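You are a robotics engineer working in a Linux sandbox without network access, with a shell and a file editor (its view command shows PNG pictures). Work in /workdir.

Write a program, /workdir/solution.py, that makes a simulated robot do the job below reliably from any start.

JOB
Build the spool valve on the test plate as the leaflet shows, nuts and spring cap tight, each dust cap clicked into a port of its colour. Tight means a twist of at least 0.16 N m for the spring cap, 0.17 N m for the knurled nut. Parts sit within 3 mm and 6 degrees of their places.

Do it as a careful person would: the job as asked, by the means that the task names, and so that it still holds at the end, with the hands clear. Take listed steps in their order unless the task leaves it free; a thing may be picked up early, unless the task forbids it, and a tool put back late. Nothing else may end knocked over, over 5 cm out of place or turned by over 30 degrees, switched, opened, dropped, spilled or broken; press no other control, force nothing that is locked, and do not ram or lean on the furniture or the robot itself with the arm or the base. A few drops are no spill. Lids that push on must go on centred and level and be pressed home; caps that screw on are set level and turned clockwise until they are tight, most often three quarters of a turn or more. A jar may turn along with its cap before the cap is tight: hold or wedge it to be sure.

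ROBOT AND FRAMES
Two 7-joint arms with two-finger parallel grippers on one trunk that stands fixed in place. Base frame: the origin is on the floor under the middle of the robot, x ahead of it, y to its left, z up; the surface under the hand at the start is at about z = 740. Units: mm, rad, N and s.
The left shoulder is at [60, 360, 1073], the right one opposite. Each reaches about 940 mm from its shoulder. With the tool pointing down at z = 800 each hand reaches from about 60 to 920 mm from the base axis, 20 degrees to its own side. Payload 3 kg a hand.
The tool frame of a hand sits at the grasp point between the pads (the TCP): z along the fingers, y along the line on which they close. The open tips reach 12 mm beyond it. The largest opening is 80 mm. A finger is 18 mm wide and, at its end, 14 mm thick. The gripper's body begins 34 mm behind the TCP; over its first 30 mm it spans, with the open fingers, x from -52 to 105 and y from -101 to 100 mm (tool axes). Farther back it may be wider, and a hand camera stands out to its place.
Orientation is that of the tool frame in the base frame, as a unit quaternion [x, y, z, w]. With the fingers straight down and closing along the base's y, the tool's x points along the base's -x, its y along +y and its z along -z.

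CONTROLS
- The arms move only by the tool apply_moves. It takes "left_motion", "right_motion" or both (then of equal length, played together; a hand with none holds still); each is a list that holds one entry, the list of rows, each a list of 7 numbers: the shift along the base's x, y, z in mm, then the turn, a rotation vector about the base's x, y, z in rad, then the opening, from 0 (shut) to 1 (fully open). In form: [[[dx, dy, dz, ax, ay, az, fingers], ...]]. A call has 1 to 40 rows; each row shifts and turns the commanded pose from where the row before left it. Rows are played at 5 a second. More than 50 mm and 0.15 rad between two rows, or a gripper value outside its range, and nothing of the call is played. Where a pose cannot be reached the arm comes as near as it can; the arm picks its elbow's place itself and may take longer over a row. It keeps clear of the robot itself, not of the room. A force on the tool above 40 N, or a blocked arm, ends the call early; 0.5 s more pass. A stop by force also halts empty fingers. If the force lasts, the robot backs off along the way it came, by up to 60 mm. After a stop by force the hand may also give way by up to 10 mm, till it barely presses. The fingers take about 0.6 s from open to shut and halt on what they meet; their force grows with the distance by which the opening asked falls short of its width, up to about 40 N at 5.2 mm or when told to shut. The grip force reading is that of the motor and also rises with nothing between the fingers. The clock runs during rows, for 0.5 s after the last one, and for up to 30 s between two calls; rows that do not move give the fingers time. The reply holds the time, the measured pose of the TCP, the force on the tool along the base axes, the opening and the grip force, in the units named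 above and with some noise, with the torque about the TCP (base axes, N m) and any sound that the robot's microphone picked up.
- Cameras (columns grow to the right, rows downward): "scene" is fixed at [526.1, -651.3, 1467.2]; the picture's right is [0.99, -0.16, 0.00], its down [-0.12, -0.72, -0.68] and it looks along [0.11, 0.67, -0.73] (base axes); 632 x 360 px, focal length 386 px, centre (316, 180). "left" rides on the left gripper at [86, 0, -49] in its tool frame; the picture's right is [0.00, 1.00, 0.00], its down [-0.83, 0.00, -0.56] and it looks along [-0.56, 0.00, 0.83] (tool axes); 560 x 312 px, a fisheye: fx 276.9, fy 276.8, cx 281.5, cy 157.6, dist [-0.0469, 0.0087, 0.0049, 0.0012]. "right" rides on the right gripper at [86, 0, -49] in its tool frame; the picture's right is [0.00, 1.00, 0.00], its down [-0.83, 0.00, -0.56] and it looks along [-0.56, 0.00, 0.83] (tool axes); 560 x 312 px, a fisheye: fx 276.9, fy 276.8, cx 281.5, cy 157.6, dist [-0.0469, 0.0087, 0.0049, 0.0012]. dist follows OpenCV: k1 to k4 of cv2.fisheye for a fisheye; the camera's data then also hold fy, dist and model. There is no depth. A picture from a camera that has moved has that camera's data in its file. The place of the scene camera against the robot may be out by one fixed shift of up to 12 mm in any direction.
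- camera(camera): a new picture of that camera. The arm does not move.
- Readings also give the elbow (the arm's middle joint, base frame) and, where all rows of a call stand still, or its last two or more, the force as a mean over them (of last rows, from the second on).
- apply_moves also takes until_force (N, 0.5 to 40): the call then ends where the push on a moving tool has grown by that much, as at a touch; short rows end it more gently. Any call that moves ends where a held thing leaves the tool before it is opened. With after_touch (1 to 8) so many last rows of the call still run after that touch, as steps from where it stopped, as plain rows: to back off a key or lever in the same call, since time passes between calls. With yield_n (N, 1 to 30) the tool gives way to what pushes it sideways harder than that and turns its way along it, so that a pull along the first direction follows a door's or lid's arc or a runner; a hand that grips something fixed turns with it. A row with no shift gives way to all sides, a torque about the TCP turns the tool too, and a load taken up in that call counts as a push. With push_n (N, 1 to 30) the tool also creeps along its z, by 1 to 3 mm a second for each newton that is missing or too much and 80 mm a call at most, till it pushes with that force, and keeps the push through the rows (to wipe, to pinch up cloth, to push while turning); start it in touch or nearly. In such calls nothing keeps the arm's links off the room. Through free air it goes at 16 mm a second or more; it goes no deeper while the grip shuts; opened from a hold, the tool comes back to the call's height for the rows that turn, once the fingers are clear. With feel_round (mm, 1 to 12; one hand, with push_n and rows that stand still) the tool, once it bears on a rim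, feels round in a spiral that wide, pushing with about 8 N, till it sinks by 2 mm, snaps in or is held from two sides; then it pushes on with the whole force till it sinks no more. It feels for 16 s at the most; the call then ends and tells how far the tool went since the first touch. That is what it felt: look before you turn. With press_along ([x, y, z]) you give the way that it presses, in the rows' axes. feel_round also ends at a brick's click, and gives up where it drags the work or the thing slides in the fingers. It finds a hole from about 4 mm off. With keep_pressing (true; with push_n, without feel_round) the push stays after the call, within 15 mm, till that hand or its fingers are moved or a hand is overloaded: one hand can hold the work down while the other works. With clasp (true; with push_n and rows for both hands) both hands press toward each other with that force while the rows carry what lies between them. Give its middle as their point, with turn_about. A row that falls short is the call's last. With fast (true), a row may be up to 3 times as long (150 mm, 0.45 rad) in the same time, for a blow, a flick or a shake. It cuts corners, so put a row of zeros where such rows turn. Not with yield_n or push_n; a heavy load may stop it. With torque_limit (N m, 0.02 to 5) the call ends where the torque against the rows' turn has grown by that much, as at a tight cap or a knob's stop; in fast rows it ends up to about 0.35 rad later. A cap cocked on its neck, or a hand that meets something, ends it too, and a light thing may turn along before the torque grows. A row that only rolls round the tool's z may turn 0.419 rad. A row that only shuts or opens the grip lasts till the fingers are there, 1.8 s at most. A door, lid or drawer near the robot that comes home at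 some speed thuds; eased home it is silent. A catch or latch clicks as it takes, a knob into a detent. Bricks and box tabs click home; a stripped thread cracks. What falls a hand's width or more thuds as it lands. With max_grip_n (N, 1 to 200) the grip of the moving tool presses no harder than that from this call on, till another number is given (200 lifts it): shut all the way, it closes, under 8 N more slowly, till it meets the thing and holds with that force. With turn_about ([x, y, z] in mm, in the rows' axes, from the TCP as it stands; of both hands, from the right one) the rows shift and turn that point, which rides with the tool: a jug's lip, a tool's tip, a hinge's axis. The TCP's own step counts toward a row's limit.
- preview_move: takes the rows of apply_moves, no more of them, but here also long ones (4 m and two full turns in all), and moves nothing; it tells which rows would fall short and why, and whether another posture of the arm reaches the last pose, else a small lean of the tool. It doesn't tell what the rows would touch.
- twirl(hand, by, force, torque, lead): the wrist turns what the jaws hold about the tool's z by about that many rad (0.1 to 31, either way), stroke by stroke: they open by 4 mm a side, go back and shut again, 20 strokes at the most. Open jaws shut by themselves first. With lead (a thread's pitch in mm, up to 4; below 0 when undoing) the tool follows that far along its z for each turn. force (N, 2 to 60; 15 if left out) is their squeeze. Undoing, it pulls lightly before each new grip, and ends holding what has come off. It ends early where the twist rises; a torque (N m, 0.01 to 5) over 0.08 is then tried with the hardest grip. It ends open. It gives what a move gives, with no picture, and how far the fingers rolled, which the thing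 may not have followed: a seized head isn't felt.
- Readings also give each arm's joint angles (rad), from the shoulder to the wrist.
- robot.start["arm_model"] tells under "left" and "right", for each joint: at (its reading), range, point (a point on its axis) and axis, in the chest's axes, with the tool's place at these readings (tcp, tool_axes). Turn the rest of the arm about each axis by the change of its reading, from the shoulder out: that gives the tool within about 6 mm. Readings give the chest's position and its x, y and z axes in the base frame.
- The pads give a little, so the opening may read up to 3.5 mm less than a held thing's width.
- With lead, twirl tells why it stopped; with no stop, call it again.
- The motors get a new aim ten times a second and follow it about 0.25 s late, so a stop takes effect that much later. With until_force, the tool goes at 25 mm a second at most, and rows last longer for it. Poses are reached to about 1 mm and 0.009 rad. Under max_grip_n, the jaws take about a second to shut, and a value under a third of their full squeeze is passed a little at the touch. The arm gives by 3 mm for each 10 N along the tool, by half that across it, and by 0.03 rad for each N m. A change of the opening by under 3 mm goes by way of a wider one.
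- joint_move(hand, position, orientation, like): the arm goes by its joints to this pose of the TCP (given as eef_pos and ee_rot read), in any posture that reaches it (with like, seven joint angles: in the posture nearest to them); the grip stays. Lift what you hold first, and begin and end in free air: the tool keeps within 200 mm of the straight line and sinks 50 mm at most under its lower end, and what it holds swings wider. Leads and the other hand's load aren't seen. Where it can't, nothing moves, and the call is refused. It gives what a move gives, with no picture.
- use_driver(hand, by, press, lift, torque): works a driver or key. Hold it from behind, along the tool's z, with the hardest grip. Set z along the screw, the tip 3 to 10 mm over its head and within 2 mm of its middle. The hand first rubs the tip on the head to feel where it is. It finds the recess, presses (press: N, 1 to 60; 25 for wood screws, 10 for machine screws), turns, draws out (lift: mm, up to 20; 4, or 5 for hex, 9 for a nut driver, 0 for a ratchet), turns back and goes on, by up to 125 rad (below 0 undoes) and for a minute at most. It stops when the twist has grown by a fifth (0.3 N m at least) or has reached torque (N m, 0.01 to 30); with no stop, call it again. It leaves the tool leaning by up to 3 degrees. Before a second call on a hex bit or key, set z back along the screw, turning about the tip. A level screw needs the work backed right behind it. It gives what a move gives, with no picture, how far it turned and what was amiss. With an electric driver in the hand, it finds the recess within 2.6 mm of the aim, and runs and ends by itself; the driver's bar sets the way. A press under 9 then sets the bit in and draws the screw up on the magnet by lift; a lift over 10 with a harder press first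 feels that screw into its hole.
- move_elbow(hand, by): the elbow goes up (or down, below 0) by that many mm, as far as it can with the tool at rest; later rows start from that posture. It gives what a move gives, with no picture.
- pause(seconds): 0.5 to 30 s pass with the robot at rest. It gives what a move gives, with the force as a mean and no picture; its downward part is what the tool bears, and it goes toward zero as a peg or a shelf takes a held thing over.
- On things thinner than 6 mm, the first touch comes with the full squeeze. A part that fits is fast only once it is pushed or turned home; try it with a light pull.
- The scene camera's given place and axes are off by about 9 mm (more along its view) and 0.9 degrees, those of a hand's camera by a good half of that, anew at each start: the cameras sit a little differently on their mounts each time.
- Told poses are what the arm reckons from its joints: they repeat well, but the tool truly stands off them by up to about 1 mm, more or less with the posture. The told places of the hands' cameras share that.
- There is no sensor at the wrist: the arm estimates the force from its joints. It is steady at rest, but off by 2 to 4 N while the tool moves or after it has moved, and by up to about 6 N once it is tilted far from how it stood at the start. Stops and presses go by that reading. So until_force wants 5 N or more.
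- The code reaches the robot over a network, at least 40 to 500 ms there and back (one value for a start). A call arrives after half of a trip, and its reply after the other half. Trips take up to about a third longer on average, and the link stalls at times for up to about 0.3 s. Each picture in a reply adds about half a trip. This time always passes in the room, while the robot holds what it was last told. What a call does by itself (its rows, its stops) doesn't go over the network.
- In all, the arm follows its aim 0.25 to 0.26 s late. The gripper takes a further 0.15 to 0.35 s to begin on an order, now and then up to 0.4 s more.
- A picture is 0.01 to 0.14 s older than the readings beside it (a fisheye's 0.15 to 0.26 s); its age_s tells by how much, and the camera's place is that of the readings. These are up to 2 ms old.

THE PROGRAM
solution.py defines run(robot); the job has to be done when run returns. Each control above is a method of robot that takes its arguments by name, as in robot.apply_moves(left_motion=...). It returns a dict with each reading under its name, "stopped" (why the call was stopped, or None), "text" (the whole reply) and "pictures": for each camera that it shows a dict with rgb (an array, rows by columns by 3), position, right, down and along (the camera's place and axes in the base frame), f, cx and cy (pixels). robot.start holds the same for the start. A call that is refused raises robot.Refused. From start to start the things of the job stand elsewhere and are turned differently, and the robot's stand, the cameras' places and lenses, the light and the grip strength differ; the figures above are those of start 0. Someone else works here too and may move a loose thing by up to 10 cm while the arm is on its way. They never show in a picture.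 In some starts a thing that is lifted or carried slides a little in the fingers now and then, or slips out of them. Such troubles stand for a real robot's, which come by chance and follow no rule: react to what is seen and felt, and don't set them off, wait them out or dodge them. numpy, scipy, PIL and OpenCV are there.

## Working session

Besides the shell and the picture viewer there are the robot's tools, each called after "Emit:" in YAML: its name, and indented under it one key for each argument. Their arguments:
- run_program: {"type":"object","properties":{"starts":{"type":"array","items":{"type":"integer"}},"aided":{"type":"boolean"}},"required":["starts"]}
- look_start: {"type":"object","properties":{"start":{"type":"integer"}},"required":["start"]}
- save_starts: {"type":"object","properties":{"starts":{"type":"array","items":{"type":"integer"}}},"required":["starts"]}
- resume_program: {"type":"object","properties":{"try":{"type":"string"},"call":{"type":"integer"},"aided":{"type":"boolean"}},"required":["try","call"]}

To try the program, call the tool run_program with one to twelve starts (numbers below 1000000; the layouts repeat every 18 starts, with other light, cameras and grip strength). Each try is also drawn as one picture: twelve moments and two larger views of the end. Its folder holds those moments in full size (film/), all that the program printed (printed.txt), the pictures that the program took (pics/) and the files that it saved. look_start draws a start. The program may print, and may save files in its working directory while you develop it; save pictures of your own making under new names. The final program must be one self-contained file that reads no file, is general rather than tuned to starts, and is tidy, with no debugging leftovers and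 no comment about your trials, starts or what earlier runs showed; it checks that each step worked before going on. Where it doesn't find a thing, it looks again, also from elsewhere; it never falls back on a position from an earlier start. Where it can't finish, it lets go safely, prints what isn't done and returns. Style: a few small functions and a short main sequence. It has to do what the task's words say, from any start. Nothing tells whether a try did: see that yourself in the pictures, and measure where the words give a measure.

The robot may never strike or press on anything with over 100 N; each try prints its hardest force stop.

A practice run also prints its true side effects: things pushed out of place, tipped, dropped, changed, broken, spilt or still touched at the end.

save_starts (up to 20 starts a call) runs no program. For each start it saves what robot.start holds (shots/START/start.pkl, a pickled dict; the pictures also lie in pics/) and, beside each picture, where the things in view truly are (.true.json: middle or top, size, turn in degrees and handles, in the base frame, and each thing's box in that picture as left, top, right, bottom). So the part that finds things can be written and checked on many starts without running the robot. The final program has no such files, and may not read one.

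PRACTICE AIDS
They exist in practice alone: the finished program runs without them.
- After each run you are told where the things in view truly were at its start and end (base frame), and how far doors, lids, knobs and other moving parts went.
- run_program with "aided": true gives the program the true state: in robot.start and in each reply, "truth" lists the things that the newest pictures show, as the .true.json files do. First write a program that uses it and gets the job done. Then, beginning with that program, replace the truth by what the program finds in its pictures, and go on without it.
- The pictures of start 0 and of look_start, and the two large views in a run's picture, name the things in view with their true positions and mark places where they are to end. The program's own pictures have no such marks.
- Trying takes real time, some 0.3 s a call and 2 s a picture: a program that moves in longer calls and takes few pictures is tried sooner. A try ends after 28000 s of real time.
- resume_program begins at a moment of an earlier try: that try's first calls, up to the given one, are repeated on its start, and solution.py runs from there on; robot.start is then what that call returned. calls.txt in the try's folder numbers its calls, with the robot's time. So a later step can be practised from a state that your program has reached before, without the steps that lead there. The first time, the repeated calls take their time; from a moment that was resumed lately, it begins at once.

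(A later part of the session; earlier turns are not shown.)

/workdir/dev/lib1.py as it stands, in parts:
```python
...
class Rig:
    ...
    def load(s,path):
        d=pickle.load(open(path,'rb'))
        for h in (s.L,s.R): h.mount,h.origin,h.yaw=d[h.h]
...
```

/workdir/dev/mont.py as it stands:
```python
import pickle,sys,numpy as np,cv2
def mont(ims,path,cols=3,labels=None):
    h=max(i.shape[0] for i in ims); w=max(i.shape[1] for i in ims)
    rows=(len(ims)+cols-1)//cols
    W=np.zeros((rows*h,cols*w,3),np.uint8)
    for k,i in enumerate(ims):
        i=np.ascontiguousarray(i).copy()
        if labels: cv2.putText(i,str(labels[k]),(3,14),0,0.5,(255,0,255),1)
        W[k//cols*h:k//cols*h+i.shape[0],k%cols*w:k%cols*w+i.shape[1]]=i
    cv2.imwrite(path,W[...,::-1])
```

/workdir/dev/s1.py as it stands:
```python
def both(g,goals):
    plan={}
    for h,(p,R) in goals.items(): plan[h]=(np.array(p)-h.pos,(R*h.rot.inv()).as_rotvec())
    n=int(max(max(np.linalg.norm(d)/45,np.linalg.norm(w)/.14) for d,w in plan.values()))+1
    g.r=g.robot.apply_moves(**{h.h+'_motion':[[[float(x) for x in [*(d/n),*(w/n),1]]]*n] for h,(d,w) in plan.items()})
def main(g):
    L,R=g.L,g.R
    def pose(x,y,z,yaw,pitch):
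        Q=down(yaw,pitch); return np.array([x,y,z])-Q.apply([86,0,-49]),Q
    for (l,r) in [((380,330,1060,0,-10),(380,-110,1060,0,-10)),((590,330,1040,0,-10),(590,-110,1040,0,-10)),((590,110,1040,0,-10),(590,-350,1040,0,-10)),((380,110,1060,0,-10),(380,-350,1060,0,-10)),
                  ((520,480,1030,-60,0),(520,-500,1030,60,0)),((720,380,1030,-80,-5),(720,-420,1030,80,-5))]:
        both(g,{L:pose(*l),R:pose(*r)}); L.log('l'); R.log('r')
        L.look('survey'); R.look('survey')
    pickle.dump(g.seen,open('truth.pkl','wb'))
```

Emit:
run_program:
  starts: [0,1,2,3,4,5]
  aided: true

```text
start 0: the program ran to its end; ended at 26 s after 30 calls; force stops 0; side effects: none; picture: runs/013_start0/film.png
truly, at the start (base frame, mm): valve body middle [733.0, 188.0, 779.0], turned 119.0 degrees; bronze sleeve middle [547.0, 187.0, 784.0], turned 90.0 degrees; passed spool middle [635.0, 191.0, 790.0], turned -74.0 degrees; spring seat middle [765.0, 2.0, 750.0], turned 171.0 degrees; coil spring middle [463.0, -40.0, 753.0], turned -114.0 degrees; spring cap middle [717.0, -289.0, 775.0], turned -52.0 degrees; knurled nut middle [647.0, -223.0, 748.0], turned 160.0 degrees; knurled nut middle [461.0, -223.0, 748.0], turned 9.0 degrees; red dust cap middle [686.0, -380.0, 751.0], turned -99.0 degrees; yellow dust cap middle [724.0, -87.0, 751.0], turned -162.0 degrees; yellow dust cap middle [728.0, -226.0, 751.0], turned 34.0 degrees; green dust cap middle [649.0, -286.0, 751.0], turned -171.0 degrees; plug holder middle [561.0, -305.0, 750.0], turned -90.0 degrees; leaflet middle [934.0, 65.0, 873.0], turned -80.0 degrees
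truly, at the end (base frame, mm): valve body middle [733.0, 188.0, 779.0], turned 119.0 degrees; bronze sleeve middle [547.0, 187.0, 784.0], turned 90.0 degrees; passed spool middle [635.0, 191.0, 790.0], turned -74.0 degrees; spring seat middle [765.0, 2.0, 750.0], turned 171.0 degrees; coil spring middle [463.0, -40.0, 753.0], turned -114.0 degrees; spring cap middle [717.0, -289.0, 775.0], turned -52.0 degrees; knurled nut middle [647.0, -223.0, 748.0], turned 160.0 degrees; knurled nut middle [461.0, -223.0, 748.0], turned 9.0 degrees; red dust cap middle [686.0, -380.0, 751.0], turned -99.0 degrees; yellow dust cap middle [724.0, -87.0, 751.0], turned -162.0 degrees; yellow dust cap middle [728.0, -226.0, 751.0], turned 34.0 degrees; green dust cap middle [649.0, -286.0, 751.0], turned -171.0 degrees; plug holder middle [561.0, -305.0, 750.0], turned -90.0 degrees; leaflet middle [934.0, 65.0, 873.0], turned -80.0 degrees
1.4 l l [456.3 328.8 996.8] [-0.1  9.6  0. ] F [1.5, -0.2, -1.1] T [0.14, 0.08, 0.05] w 80.0 0.2 
1.4 r r [ 456.6 -110.7  996.6] [-0.1 10.1  0. ] F [0.7, -0.5, 0.4] T [-0.1, -0.09, -0.03] w 80.0 0.1 
5.2 l l [665.8 331.2 977.8] [-0.1 10.   0.1] F [-0.2, -0.7, -1.5] T [0.1, -0.04, 0.03] w 80.0 0.1 
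5.2 r r [ 665.6 -110.1  977.7] [-0.1 10.2  0.1] F [0.6, -0.2, -0.3] T [-0.07, 0.23, -0.12] w 80.0 0.1 
9.6 l l [666.1 109.9 976.7] [ 0.2 10.1 -0.1] F [-0.7, 0.0, -2.0] T [0.17, -0.19, 0.05] w 80.0 0.1 
9.6 r r [ 666.4 -349.6  977.4] [-0.1  9.6 -0.2] F [2.6, -0.2, 0.1] T [0.04, 0.38, 0.13] w 80.0 0.1 
14.2 l l [457.3 111.  997.2] [ 0.3 10.1 -0.3] F [0.0, -0.1, -2.0] T [0.21, 0.05, 0.11] w 80.0 0.0 
14.2 r r [ 458.3 -350.5  996.5] [ 0.1 10.   0.3] F [2.0, -0.6, -0.2] T [-0.16, 0.2, -0.01] w 80.0 0.1 
19.4 l l [561.5 403.5 980.4] [-59.9  -0.4   0.2] F [1.3, 0.6, -1.0] T [0.08, 0.15, 0.12] w 80.0 0.0 
19.4 r r [ 561.1 -425.4  981.1] [59.9 -0.1 -0.1] F [1.7, 0.4, -1.7] T [-0.02, 0.15, -0.01] w 80.0 0.1 
24.1 l l [734.5 300.7 974.6] [-80.3   1.1   4.7] F [-1.3, 2.0, -1.8] T [-0.26, 0.07, 0.08] w 80.0 0.1 
24.1 r r [ 734.2 -340.1  973.5] [80.3  0.7 -4.8] F [2.1, -1.0, -1.8] T [0.12, 0.36, 0.13] w 80.0 0.0

start 1: the program ran to its end; ended at 32 s after 30 calls; force stops 0; side effects: none; picture: runs/013_start1/film.png
truly, at the start (base frame, mm): valve body middle [741.0, 303.0, 779.0], turned -55.0 degrees; bronze sleeve middle [681.0, 172.0, 784.0], turned 171.0 degrees; passed spool middle [487.0, 309.0, 790.0], turned -115.0 degrees; spring seat middle [773.0, 137.0, 750.0], turned -170.0 degrees; coil spring middle [557.0, 359.0, 753.0], turned -40.0 degrees; spring cap middle [703.0, -149.0, 775.0], turned -166.0 degrees; knurled nut middle [752.0, -22.0, 748.0], turned -160.0 degrees; knurled nut middle [387.0, -133.0, 748.0], turned -140.0 degrees; red dust cap middle [631.0, -336.0, 751.0], turned -180.0 degrees; yellow dust cap middle [462.0, 113.0, 751.0], turned -88.0 degrees; yellow dust cap middle [733.0, -297.0, 751.0], turned -90.0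 degrees; green dust cap middle [590.0, -127.0, 751.0], turned -81.0 degrees; plug holder middle [561.0, -255.0, 750.0], turned -90.0 degrees; leaflet middle [919.0, -51.0, 873.0], turned -88.0 degrees
truly, at the end (base frame, mm): valve body middle [741.0, 303.0, 779.0], turned -55.0 degrees; bronze sleeve middle [681.0, 172.0, 784.0], turned 171.0 degrees; passed spool middle [487.0, 309.0, 790.0], turned -115.0 degrees; spring seat middle [773.0, 137.0, 750.0], turned -170.0 degrees; coil spring middle [557.0, 359.0, 753.0], turned -40.0 degrees; spring cap middle [703.0, -149.0, 775.0], turned -166.0 degrees; knurled nut middle [752.0, -22.0, 748.0], turned -160.0 degrees; knurled nut middle [387.0, -133.0, 748.0], turned -140.0 degrees; red dust cap middle [631.0, -336.0, 751.0], turned -180.0 degrees; yellow dust cap middle [462.0, 113.0, 751.0], turned -88.0 degrees; yellow dust cap middle [733.0, -297.0, 751.0], turned -90.0 degrees; green dust cap middle [590.0, -127.0, 751.0], turned -81.0 degrees; plug holder middle [561.0, -255.0, 750.0], turned -90.0 degrees; leaflet middle [919.0, -51.0, 873.0], turned -88.0 degrees
2.5 l l [456.  330.4 997.1] [ 0.1 10.  -0.1] F [0.1, -0.3, 1.0] T [0.11, -0.13, 0.11] w 80.2 0.0 
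2.5 r r [ 456.1 -110.3  996.6] [ 0.  10.1 -0.1] F [1.2, -0.9, 1.0] T [0.04, 0.16, -0.17] w 80.2 0.1 
7.6 l l [665.8 329.2 976.8] [ 0.1 10.  -0.1] F [-0.2, 0.0, 0.2] T [0.06, -0.19, 0.15] w 80.2 0.1 
7.6 r r [ 665.  -109.3  977.6] [ 0.  10.1 -0. ] F [2.5, 0.0, -0.3] T [0.11, 0.22, 0.01] w 80.2 0.1 
13.4 l l [666.8 110.  976.9] [-0.2 10.   0.1] F [-0.9, -0.9, -0.1] T [-0.04, -0.15, 0.07] w 80.2 0.1 
13.4 r r [ 667.4 -350.6  976. ] [0.1 9.6 0.2] F [0.6, -0.6, 0.6] T [-0.03, -0.11, -0.11] w 80.2 0.1 
18.7 l l [457.7 109.8 996.1] [-0.2 10.   0.1] F [-0.2, 0.4, 1.9] T [0.04, -0.3, 0.34] w 80.2 0.1 
18.7 r r [ 457.2 -349.9  996.7] [-0.   9.9  0.1] F [1.8, -0.4, -0.4] T [-0.02, 0.18, -0.02] w 80.2 0.2 
24.4 l l [561.2 404.6 981.3] [-59.9   0.1  -0.1] F [-0.3, 1.0, 0.0] T [-0.1, -0.04, 0.11] w 80.2 0.1 
24.4 r r [ 561.2 -424.5  981.5] [60.   0.1 -0.3] F [0.2, -0.2, -0.2] T [-0.04, -0.13, -0.01] w 80.2 0.0 
29.6 l l [734.6 300.6 974. ] [-79.7   1.    5. ] F [0.1, 0.5, -0.2] T [0.24, -0.12, 0.11] w 80.2 0.0 
29.6 r r [ 734.5 -339.9  973. ] [80.1  0.5 -5.1] F [1.7, -0.5, -0.2] T [-0.01, 0.16, -0.05] w 80.2 0.0

start 2: the program ran to its end; ended at 34 s after 30 calls; force stops 0; side effects: none; picture: runs/013_start2/film.png
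truly, at the start (base frame, mm): valve body middle [685.0, 189.0, 779.0], turned -43.0 degrees; bronze sleeve middle [770.0, 35.0, 784.0], turned 6.0 degrees; passed spool middle [445.0, 274.0, 790.0], turned -114.0 degrees; spring seat middle [538.0, -131.0, 750.0], turned -31.0 degrees; coil spring middle [654.0, 320.0, 753.0], turned -125.0 degrees; spring cap middle [721.0, -195.0, 775.0], turned -6.0 degrees; knurled nut middle [401.0, -95.0, 748.0], turned 42.0 degrees; knurled nut middle [414.0, -300.0, 748.0], turned 71.0 degrees; red dust cap middle [643.0, -391.0, 751.0], turned -15.0 degrees; yellow dust cap middle [666.0, -147.0, 751.0], turned -139.0 degrees; yellow dust cap middle [483.0, -82.0, 751.0], turned -87.0 degrees; green dust cap middle [508.0, -247.0, 751.0], turned 140.0 degrees; plug holder middle [561.0, -305.0, 750.0], turned -90.0 degrees
truly, at the end (base frame, mm): valve body middle [685.0, 189.0, 779.0], turned -43.0 degrees; bronze sleeve middle [770.0, 35.0, 784.0], turned 6.0 degrees; passed spool middle [445.0, 274.0, 790.0], turned -114.0 degrees; spring seat middle [538.0, -131.0, 750.0], turned -31.0 degrees; coil spring middle [654.0, 320.0, 753.0], turned -125.0 degrees; spring cap middle [721.0, -195.0, 775.0], turned -6.0 degrees; knurled nut middle [401.0, -95.0, 748.0], turned 42.0 degrees; knurled nut middle [414.0, -300.0, 748.0], turned 71.0 degrees; red dust cap middle [643.0, -391.0, 751.0], turned -15.0 degrees; yellow dust cap middle [666.0, -147.0, 751.0], turned -139.0 degrees; yellow dust cap middle [483.0, -82.0, 751.0], turned -87.0 degrees; green dust cap middle [508.0, -247.0, 751.0], turned 140.0 degrees; plug holder middle [561.0, -305.0, 750.0], turned -90.0 degrees; leaflet middle [911.0, -37.0,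 873.0], turned -89.0 degrees
2.2 l l [456.1 330.9 996.8] [ 0.   9.9 -0.1] F [-0.1, 0.3, 1.6] T [-0.16, -0.15, 0.02] w 79.9 0.0 
2.2 r r [ 456.2 -109.8  996.3] [-0.2 10.  -0.2] F [0.4, 0.9, -1.3] T [-0.13, 0.22, 0.04] w 79.9 0.1 
7.1 l l [667.  329.7 977.6] [ 0.  10.1 -0.1] F [-2.9, -1.3, 1.1] T [0.01, -0.23, -0.04] w 79.9 0.2 
7.1 r r [ 666.2 -109.3  977.8] [-0.  10.2  0.1] F [0.2, 2.0, -0.3] T [-0.35, -0.02, -0.11] w 79.9 0.1 
13.1 l l [666.3 109.3 977. ] [ 0.2  9.9 -0. ] F [-2.1, -0.1, 2.3] T [-0.06, -0.28, 0.07] w 79.9 0.0 
13.1 r r [ 667.2 -349.2  976.1] [-0.  10.   0.2] F [0.9, -0.6, -0.8] T [-0.05, 0.06, -0.11] w 79.9 0.1 
18.7 l l [457.6 110.5 996.8] [-0.2 10.2 -0.2] F [-1.2, 0.4, 0.9] T [-0.23, -0.08, -0.01] w 79.9 0.0 
18.7 r r [ 456.9 -351.5  996.8] [ 0.  10.2 -0.3] F [0.3, 0.3, -0.3] T [-0.2, 0.14, 0.03] w 79.9 0.1 
25.1 l l [561.4 403.5 980.6] [-59.9  -0.1   0.1] F [-1.2, 0.4, 0.3] T [-0.14, -0.11, -0.03] w 79.9 0.1 
25.1 r r [ 560.4 -425.8  981.6] [60.  -0.2  0.1] F [0.9, 0.2, -0.2] T [-0.17, 0.09, 0.04] w 79.9 0.0 
30.9 l l [734.4 301.3 974.7] [-80.1   0.7   4.7] F [-1.8, -1.4, -0.1] T [0.04, -0.09, -0.07] w 79.9 0.1 
30.9 r r [ 734.7 -339.3  973.4] [80.1  0.8 -5. ] F [0.7, 0.4, 0.6] T [-0.27, -0.05, -0.03] w 79.9 0.2

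start 3: the program ran to its end; ended at 34 s after 30 calls; force stops 0; side effects: none; picture: runs/013_start3/film.png
truly, at the start (base frame, mm): valve body middle [591.0, 190.0, 779.0], turned 30.0 degrees; bronze sleeve middle [770.0, 164.0, 784.0], turned 68.0 degrees; passed spool middle [484.0, 228.0, 790.0], turned -60.0 degrees; spring seat middle [780.0, -1.0, 750.0], turned -128.0 degrees; coil spring middle [734.0, 311.0, 753.0], turned 116.0 degrees; spring cap middle [766.0, -351.0, 775.0], turned -121.0 degrees; knurled nut middle [632.0, -300.0, 748.0], turned -150.0 degrees; knurled nut middle [428.0, -175.0, 748.0], turned -82.0 degrees; red dust cap middle [755.0, -219.0, 751.0], turned -122.0 degrees; yellow dust cap middle [707.0, -65.0, 751.0], turned 99.0 degrees; yellow dust cap middle [490.0, -345.0, 751.0], turned 161.0 degrees; green dust cap middle [709.0, 9.0, 751.0], turned -127.0 degrees; plug holder middle [561.0, -255.0, 750.0], turned -90.0 degrees
truly, at the end (base frame, mm): valve body middle [591.0, 190.0, 779.0], turned 30.0 degrees; bronze sleeve middle [770.0, 164.0, 784.0], turned 68.0 degrees; passed spool middle [484.0, 228.0, 790.0], turned -60.0 degrees; spring seat middle [780.0, -1.0, 750.0], turned -128.0 degrees; coil spring middle [734.0, 311.0, 753.0], turned 116.0 degrees; spring cap middle [766.0, -351.0, 775.0], turned -121.0 degrees; knurled nut middle [632.0, -300.0, 748.0], turned -150.0 degrees; knurled nut middle [428.0, -175.0, 748.0], turned -82.0 degrees; red dust cap middle [755.0, -219.0, 751.0], turned -122.0 degrees; yellow dust cap middle [707.0, -65.0, 751.0], turned 99.0 degrees; yellow dust cap middle [490.0, -345.0, 751.0], turned 161.0 degrees; green dust cap middle [709.0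, 9.0, 751.0], turned -127.0 degrees; plug holder middle [561.0, -255.0, 750.0], turned -90.0 degrees; leaflet middle [944.0, 67.0, 873.0], turned -85.0 degrees
2.2 l l [456.3 329.3 996.3] [-0.2 10.   0.1] F [-0.9, 0.3, 0.5] T [-0.05, -0.19, -0.08] w 80.0 0.1 
2.2 r r [ 456.7 -111.2  997.6] [-0.   9.8  0.1] F [-0.1, 0.5, 0.2] T [-0.15, 0.08, 0.15] w 80.0 0.1 
7.7 l l [666.9 329.8 977.1] [ 0.4  9.9 -0.1] F [-0.1, -1.7, -1.9] T [0.21, 0.01, -0.14] w 80.0 0.1 
7.7 r r [ 665.4 -109.   976.8] [ 0.  10.1 -0.1] F [0.3, 0.4, -0.3] T [-0.06, 0.0, 0.15] w 80.0 0.0 
13.4 l l [666.  112.8 977.3] [-0.2 10.  -0.2] F [0.1, -0.8, -1.2] T [0.09, 0.03, -0.03] w 80.0 0.1 
13.4 r r [ 665.4 -350.6  977.5] [ 0.  10.  -0.1] F [0.3, -1.1, 0.5] T [-0.16, 0.23, -0.05] w 80.0 0.0 
19.0 l l [457.7 108.3 997.2] [-0.  10.1  0.3] F [-0.3, 2.3, 1.3] T [-0.33, -0.01, 0.04] w 80.0 0.1 
19.0 r r [ 458.5 -349.3  995.9] [ 0. 10. -0.] F [-1.3, -0.8, 0.9] T [0.22, 0.04, -0.06] w 80.0 0.1 
25.1 l l [561.1 404.4 980.5] [-60.    0.3   0. ] F [-1.7, -0.3, 0.8] T [0.09, -0.16, -0.06] w 80.0 0.0 
25.1 r r [ 561.9 -425.6  981.2] [59.9  0.  -0. ] F [0.5, -0.7, -0.1] T [0.16, 0.24, 0.04] w 80.0 0.0 
30.6 l l [733.1 300.6 974.7] [-80.    0.7   4.9] F [0.1, -0.9, -1.2] T [0.08, -0.05, -0.07] w 80.0 0.1 
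30.6 r r [ 734.1 -340.2  973.3] [80.1  0.8 -5.1] F [0.1, -0.2, 0.2] T [0.07, 0.2, 0.04] w 80.0 0.0

start 4: the program ran to its end; ended at 29 s after 30 calls; force stops 0; side effects: none; picture: runs/013_start4/film.png
truly, at the start (base frame, mm): valve body middle [822.0, -30.0, 779.0], turned -83.0 degrees; bronze sleeve middle [654.0, 164.0, 784.0], turned -4.0 degrees; passed spool middle [725.0, 168.0, 790.0], turned -115.0 degrees; spring seat middle [812.0, 257.0, 750.0], turned 38.0 degrees; coil spring middle [567.0, 21.0, 753.0], turned -30.0 degrees; spring cap middle [805.0, -389.0, 775.0], turned -128.0 degrees; knurled nut middle [514.0, -335.0, 748.0], turned -87.0 degrees; knurled nut middle [577.0, -90.0, 748.0], turned -33.0 degrees; red dust cap middle [760.0, -123.0, 751.0], turned 176.0 degrees; yellow dust cap middle [587.0, 80.0, 751.0], turned 110.0 degrees; yellow dust cap middle [674.0, -274.0, 751.0], turned -179.0 degrees; green dust cap middle [823.0, -284.0, 751.0], turned -149.0 degrees; plug holder middle [611.0, -305.0, 750.0], turned -90.0 degrees
truly, at the end (base frame, mm): valve body middle [822.0, -30.0, 779.0], turned -83.0 degrees; bronze sleeve middle [654.0, 164.0, 784.0], turned -4.0 degrees; passed spool middle [725.0, 168.0, 790.0], turned -115.0 degrees; spring seat middle [812.0, 257.0, 750.0], turned 38.0 degrees; coil spring middle [567.0, 21.0, 753.0], turned -30.0 degrees; spring cap middle [805.0, -389.0, 775.0], turned -128.0 degrees; knurled nut middle [514.0, -335.0, 748.0], turned -87.0 degrees; knurled nut middle [577.0, -90.0, 748.0], turned -33.0 degrees; red dust cap middle [760.0, -123.0, 751.0], turned 176.0 degrees; yellow dust cap middle [587.0, 80.0, 751.0], turned 110.0 degrees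; yellow dust cap middle [674.0, -274.0, 751.0], turned -179.0 degrees; green dust cap middle [823.0, -284.0, 751.0], turned -149.0 degrees; plug holder middle [611.0, -305.0, 750.0], turned -90.0 degrees; leaflet middle [979.0, 43.0, 873.0], turned -87.0 degrees
1.6 l l [455.7 329.7 996.7] [-0.2  9.8 -0.1] F [0.2, -0.2, 0.1] T [-0.2, -0.04, 0.07] w 80.0 0.1 
1.6 r r [ 455.4 -110.3  996.1] [-0.2  9.9  0.1] F [2.0, -0.9, -0.7] T [0.06, 0.25, 0.24] w 80.0 0.0 
6.5 l l [666.4 330.2 976.6] [ 0.2 10.1 -0. ] F [1.6, -1.5, -0.2] T [-0.21, -0.02, -0.01] w 80.0 0.1 
6.5 r r [ 665.7 -109.6  978. ] [-0.1 10.   0. ] F [0.3, -1.4, -1.4] T [0.16, 0.17, 0.08] w 80.0 0.1 
10.9 l l [666.9 110.6 977.1] [ 0.3 10.1  0.2] F [-1.3, 1.7, -1.0] T [-0.33, -0.23, -0.01] w 80.0 0.1 
10.9 r r [ 665.9 -349.7  977.6] [ 0.2 10.   0.1] F [-0.9, 0.8, -2.0] T [-0.06, -0.06, 0.1] w 80.0 0.0 
15.8 l l [456.6 109.6 996.1] [-0.1 10.  -0.2] F [-1.4, 1.0, 0.5] T [-0.42, -0.29, 0.06] w 80.0 0.1 
15.8 r r [ 457.6 -350.4  996.5] [ 0.1 10.  -0.1] F [1.0, -0.5, -1.6] T [0.06, 0.09, 0.11] w 80.0 0.0 
21.4 l l [562.1 405.1 981.2] [-59.7   0.    0.2] F [0.0, -0.2, -0.3] T [-0.23, -0.09, 0.07] w 80.0 0.0 
21.4 r r [ 562.1 -426.   980.8] [59.7  0.2 -0.1] F [1.1, -0.1, -0.9] T [0.04, -0.06, 0.12] w 80.0 0.0 
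26.5 l l [733.9 300.9 974.2] [-80.1   1.1   4.7] F [0.7, -0.1, -1.6] T [-0.15, -0.18, 0.01] w 80.0 0.0 
26.5 r r [ 733.8 -339.   973.9] [80.3  0.8 -4.7] F [0.2, -1.0, -1.3] T [0.12, -0.09, 0.18] w 80.0 0.1

start 5: the program ran to its end; ended at 28 s after 30 calls; force stops 0; side effects: none; picture: runs/013_start5/film.png
truly, at the start (base frame, mm): valve body middle [475.0, 217.0, 779.0], turned 143.0 degrees; bronze sleeve middle [765.0, 59.0, 784.0], turned -172.0 degrees; passed spool middle [653.0, 240.0, 790.0], turned -79.0 degrees; spring seat middle [772.0, 120.0, 750.0], turned 30.0 degrees; coil spring middle [848.0, 58.0, 753.0], turned 158.0 degrees; spring cap middle [811.0, -9.0, 775.0], turned 148.0 degrees; knurled nut middle [860.0, -151.0, 748.0], turned 170.0 degrees; knurled nut middle [502.0, -314.0, 748.0], turned 119.0 degrees; red dust cap middle [799.0, -290.0, 751.0], turned 113.0 degrees; yellow dust cap middle [740.0, -193.0, 751.0], turned -106.0 degrees; yellow dust cap middle [530.0, -402.0, 751.0], turned -33.0 degrees; green dust cap middle [658.0, -446.0, 751.0], turned 148.0 degrees; plug holder middle [611.0, -305.0, 750.0], turned -90.0 degrees
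truly, at the end (base frame, mm): valve body middle [475.0, 217.0, 779.0], turned 143.0 degrees; bronze sleeve middle [765.0, 59.0, 784.0], turned -172.0 degrees; passed spool middle [653.0, 240.0, 790.0], turned -79.0 degrees; spring seat middle [772.0, 120.0, 750.0], turned 30.0 degrees; coil spring middle [848.0, 58.0, 753.0], turned 158.0 degrees; spring cap middle [811.0, -9.0, 775.0], turned 148.0 degrees; knurled nut middle [860.0, -151.0, 748.0], turned 170.0 degrees; knurled nut middle [502.0, -314.0, 748.0], turned 119.0 degrees; red dust cap middle [799.0, -290.0, 751.0], turned 113.0 degrees; yellow dust cap middle [740.0, -193.0, 751.0], turned -106.0 degrees; yellow dust cap middle [530.0, -402.0, 751.0], turned -33.0 degrees; green dust cap middle [658.0, -446.0, 751.0], turned 148.0 degrees; plug holder middle [611.0, -305.0, 750.0], turned -90.0 degrees; leaflet middle [1006.0, -39.0, 873.0], turned -90.0 degrees
1.8 l l [456.7 329.6 997.1] [ 0.  10.  -0.1] F [0.0, 1.0, 2.3] T [-0.06, -0.01, 0.0] w 80.0 0.1 
1.8 r r [ 455.7 -110.4  995.9] [-0.   9.8  0.1] F [-1.1, -0.2, -0.5] T [0.0, -0.23, -0.04] w 80.0 0.0 
6.4 l l [665.9 330.1 976.8] [ 0.1 10.  -0.1] F [1.6, 0.8, 2.2] T [-0.04, 0.07, 0.01] w 80.0 0.1 
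6.4 r r [ 664.9 -109.5  978.3] [-0.1 10.3 -0.1] F [0.6, 1.7, 0.8] T [-0.08, -0.02, -0.08] w 80.0 0.0 
11.2 l l [667.2 111.5 976.7] [-0.4 10.   0.1] F [-0.2, 0.3, 2.4] T [0.11, -0.03, -0.08] w 80.0 0.1 
11.2 r r [ 667.4 -349.   975.9] [ 0.   9.9 -0.3] F [0.4, 0.3, 0.0] T [-0.07, -0.01, -0.15] w 80.0 0.0 
15.9 l l [456.9 108.3 997.4] [ 0.2 10.1 -0.1] F [-0.4, 1.9, 0.4] T [-0.13, -0.22, -0.02] w 80.0 0.1 
15.9 r r [ 456.3 -349.6  995.9] [ 0.1 10.1 -0. ] F [0.1, 1.5, 1.5] T [-0.06, -0.05, -0.1] w 80.0 0.2 
21.1 l l [563.  406.1 981.2] [-60.1  -0.    0.3] F [0.8, -0.3, 2.8] T [0.06, -0.02, 0.08] w 80.0 0.1 
21.1 r r [ 562.6 -427.5  982.4] [60.   0.3  0.1] F [-0.2, -0.2, -0.4] T [0.17, 0.04, -0.16] w 80.0 0.1 
25.7 l l [732.1 300.1 974.7] [-80.    1.    4.4] F [2.1, -0.3, 2.6] T [-0.05, 0.12, -0.11] w 80.0 0.2 
25.7 r r [ 733.9 -339.9  973.5] [80.   0.8 -5. ] F [-0.5, 0.9, 0.6] T [0.09, -0.15, -0.16] w 80.0 0.1
```

```bash
cd /workdir; sed -i "s/; L.log('l'); R.log('r')//" dev/s1.py; cat dev/cam.py dev/lib1.py dev/s1.py > solution.py; python3 - <<'EOF'
import sys; sys.path.insert(0,'dev')
from mont import *
S=pickle.load(open('runs/013_start5/shots.pkl','rb'))
mont([s['rgb'][::-1,::-1] for s in S],'pics/m0.png',3,list(range(12)))
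EOF
```

```text
(no output)
```

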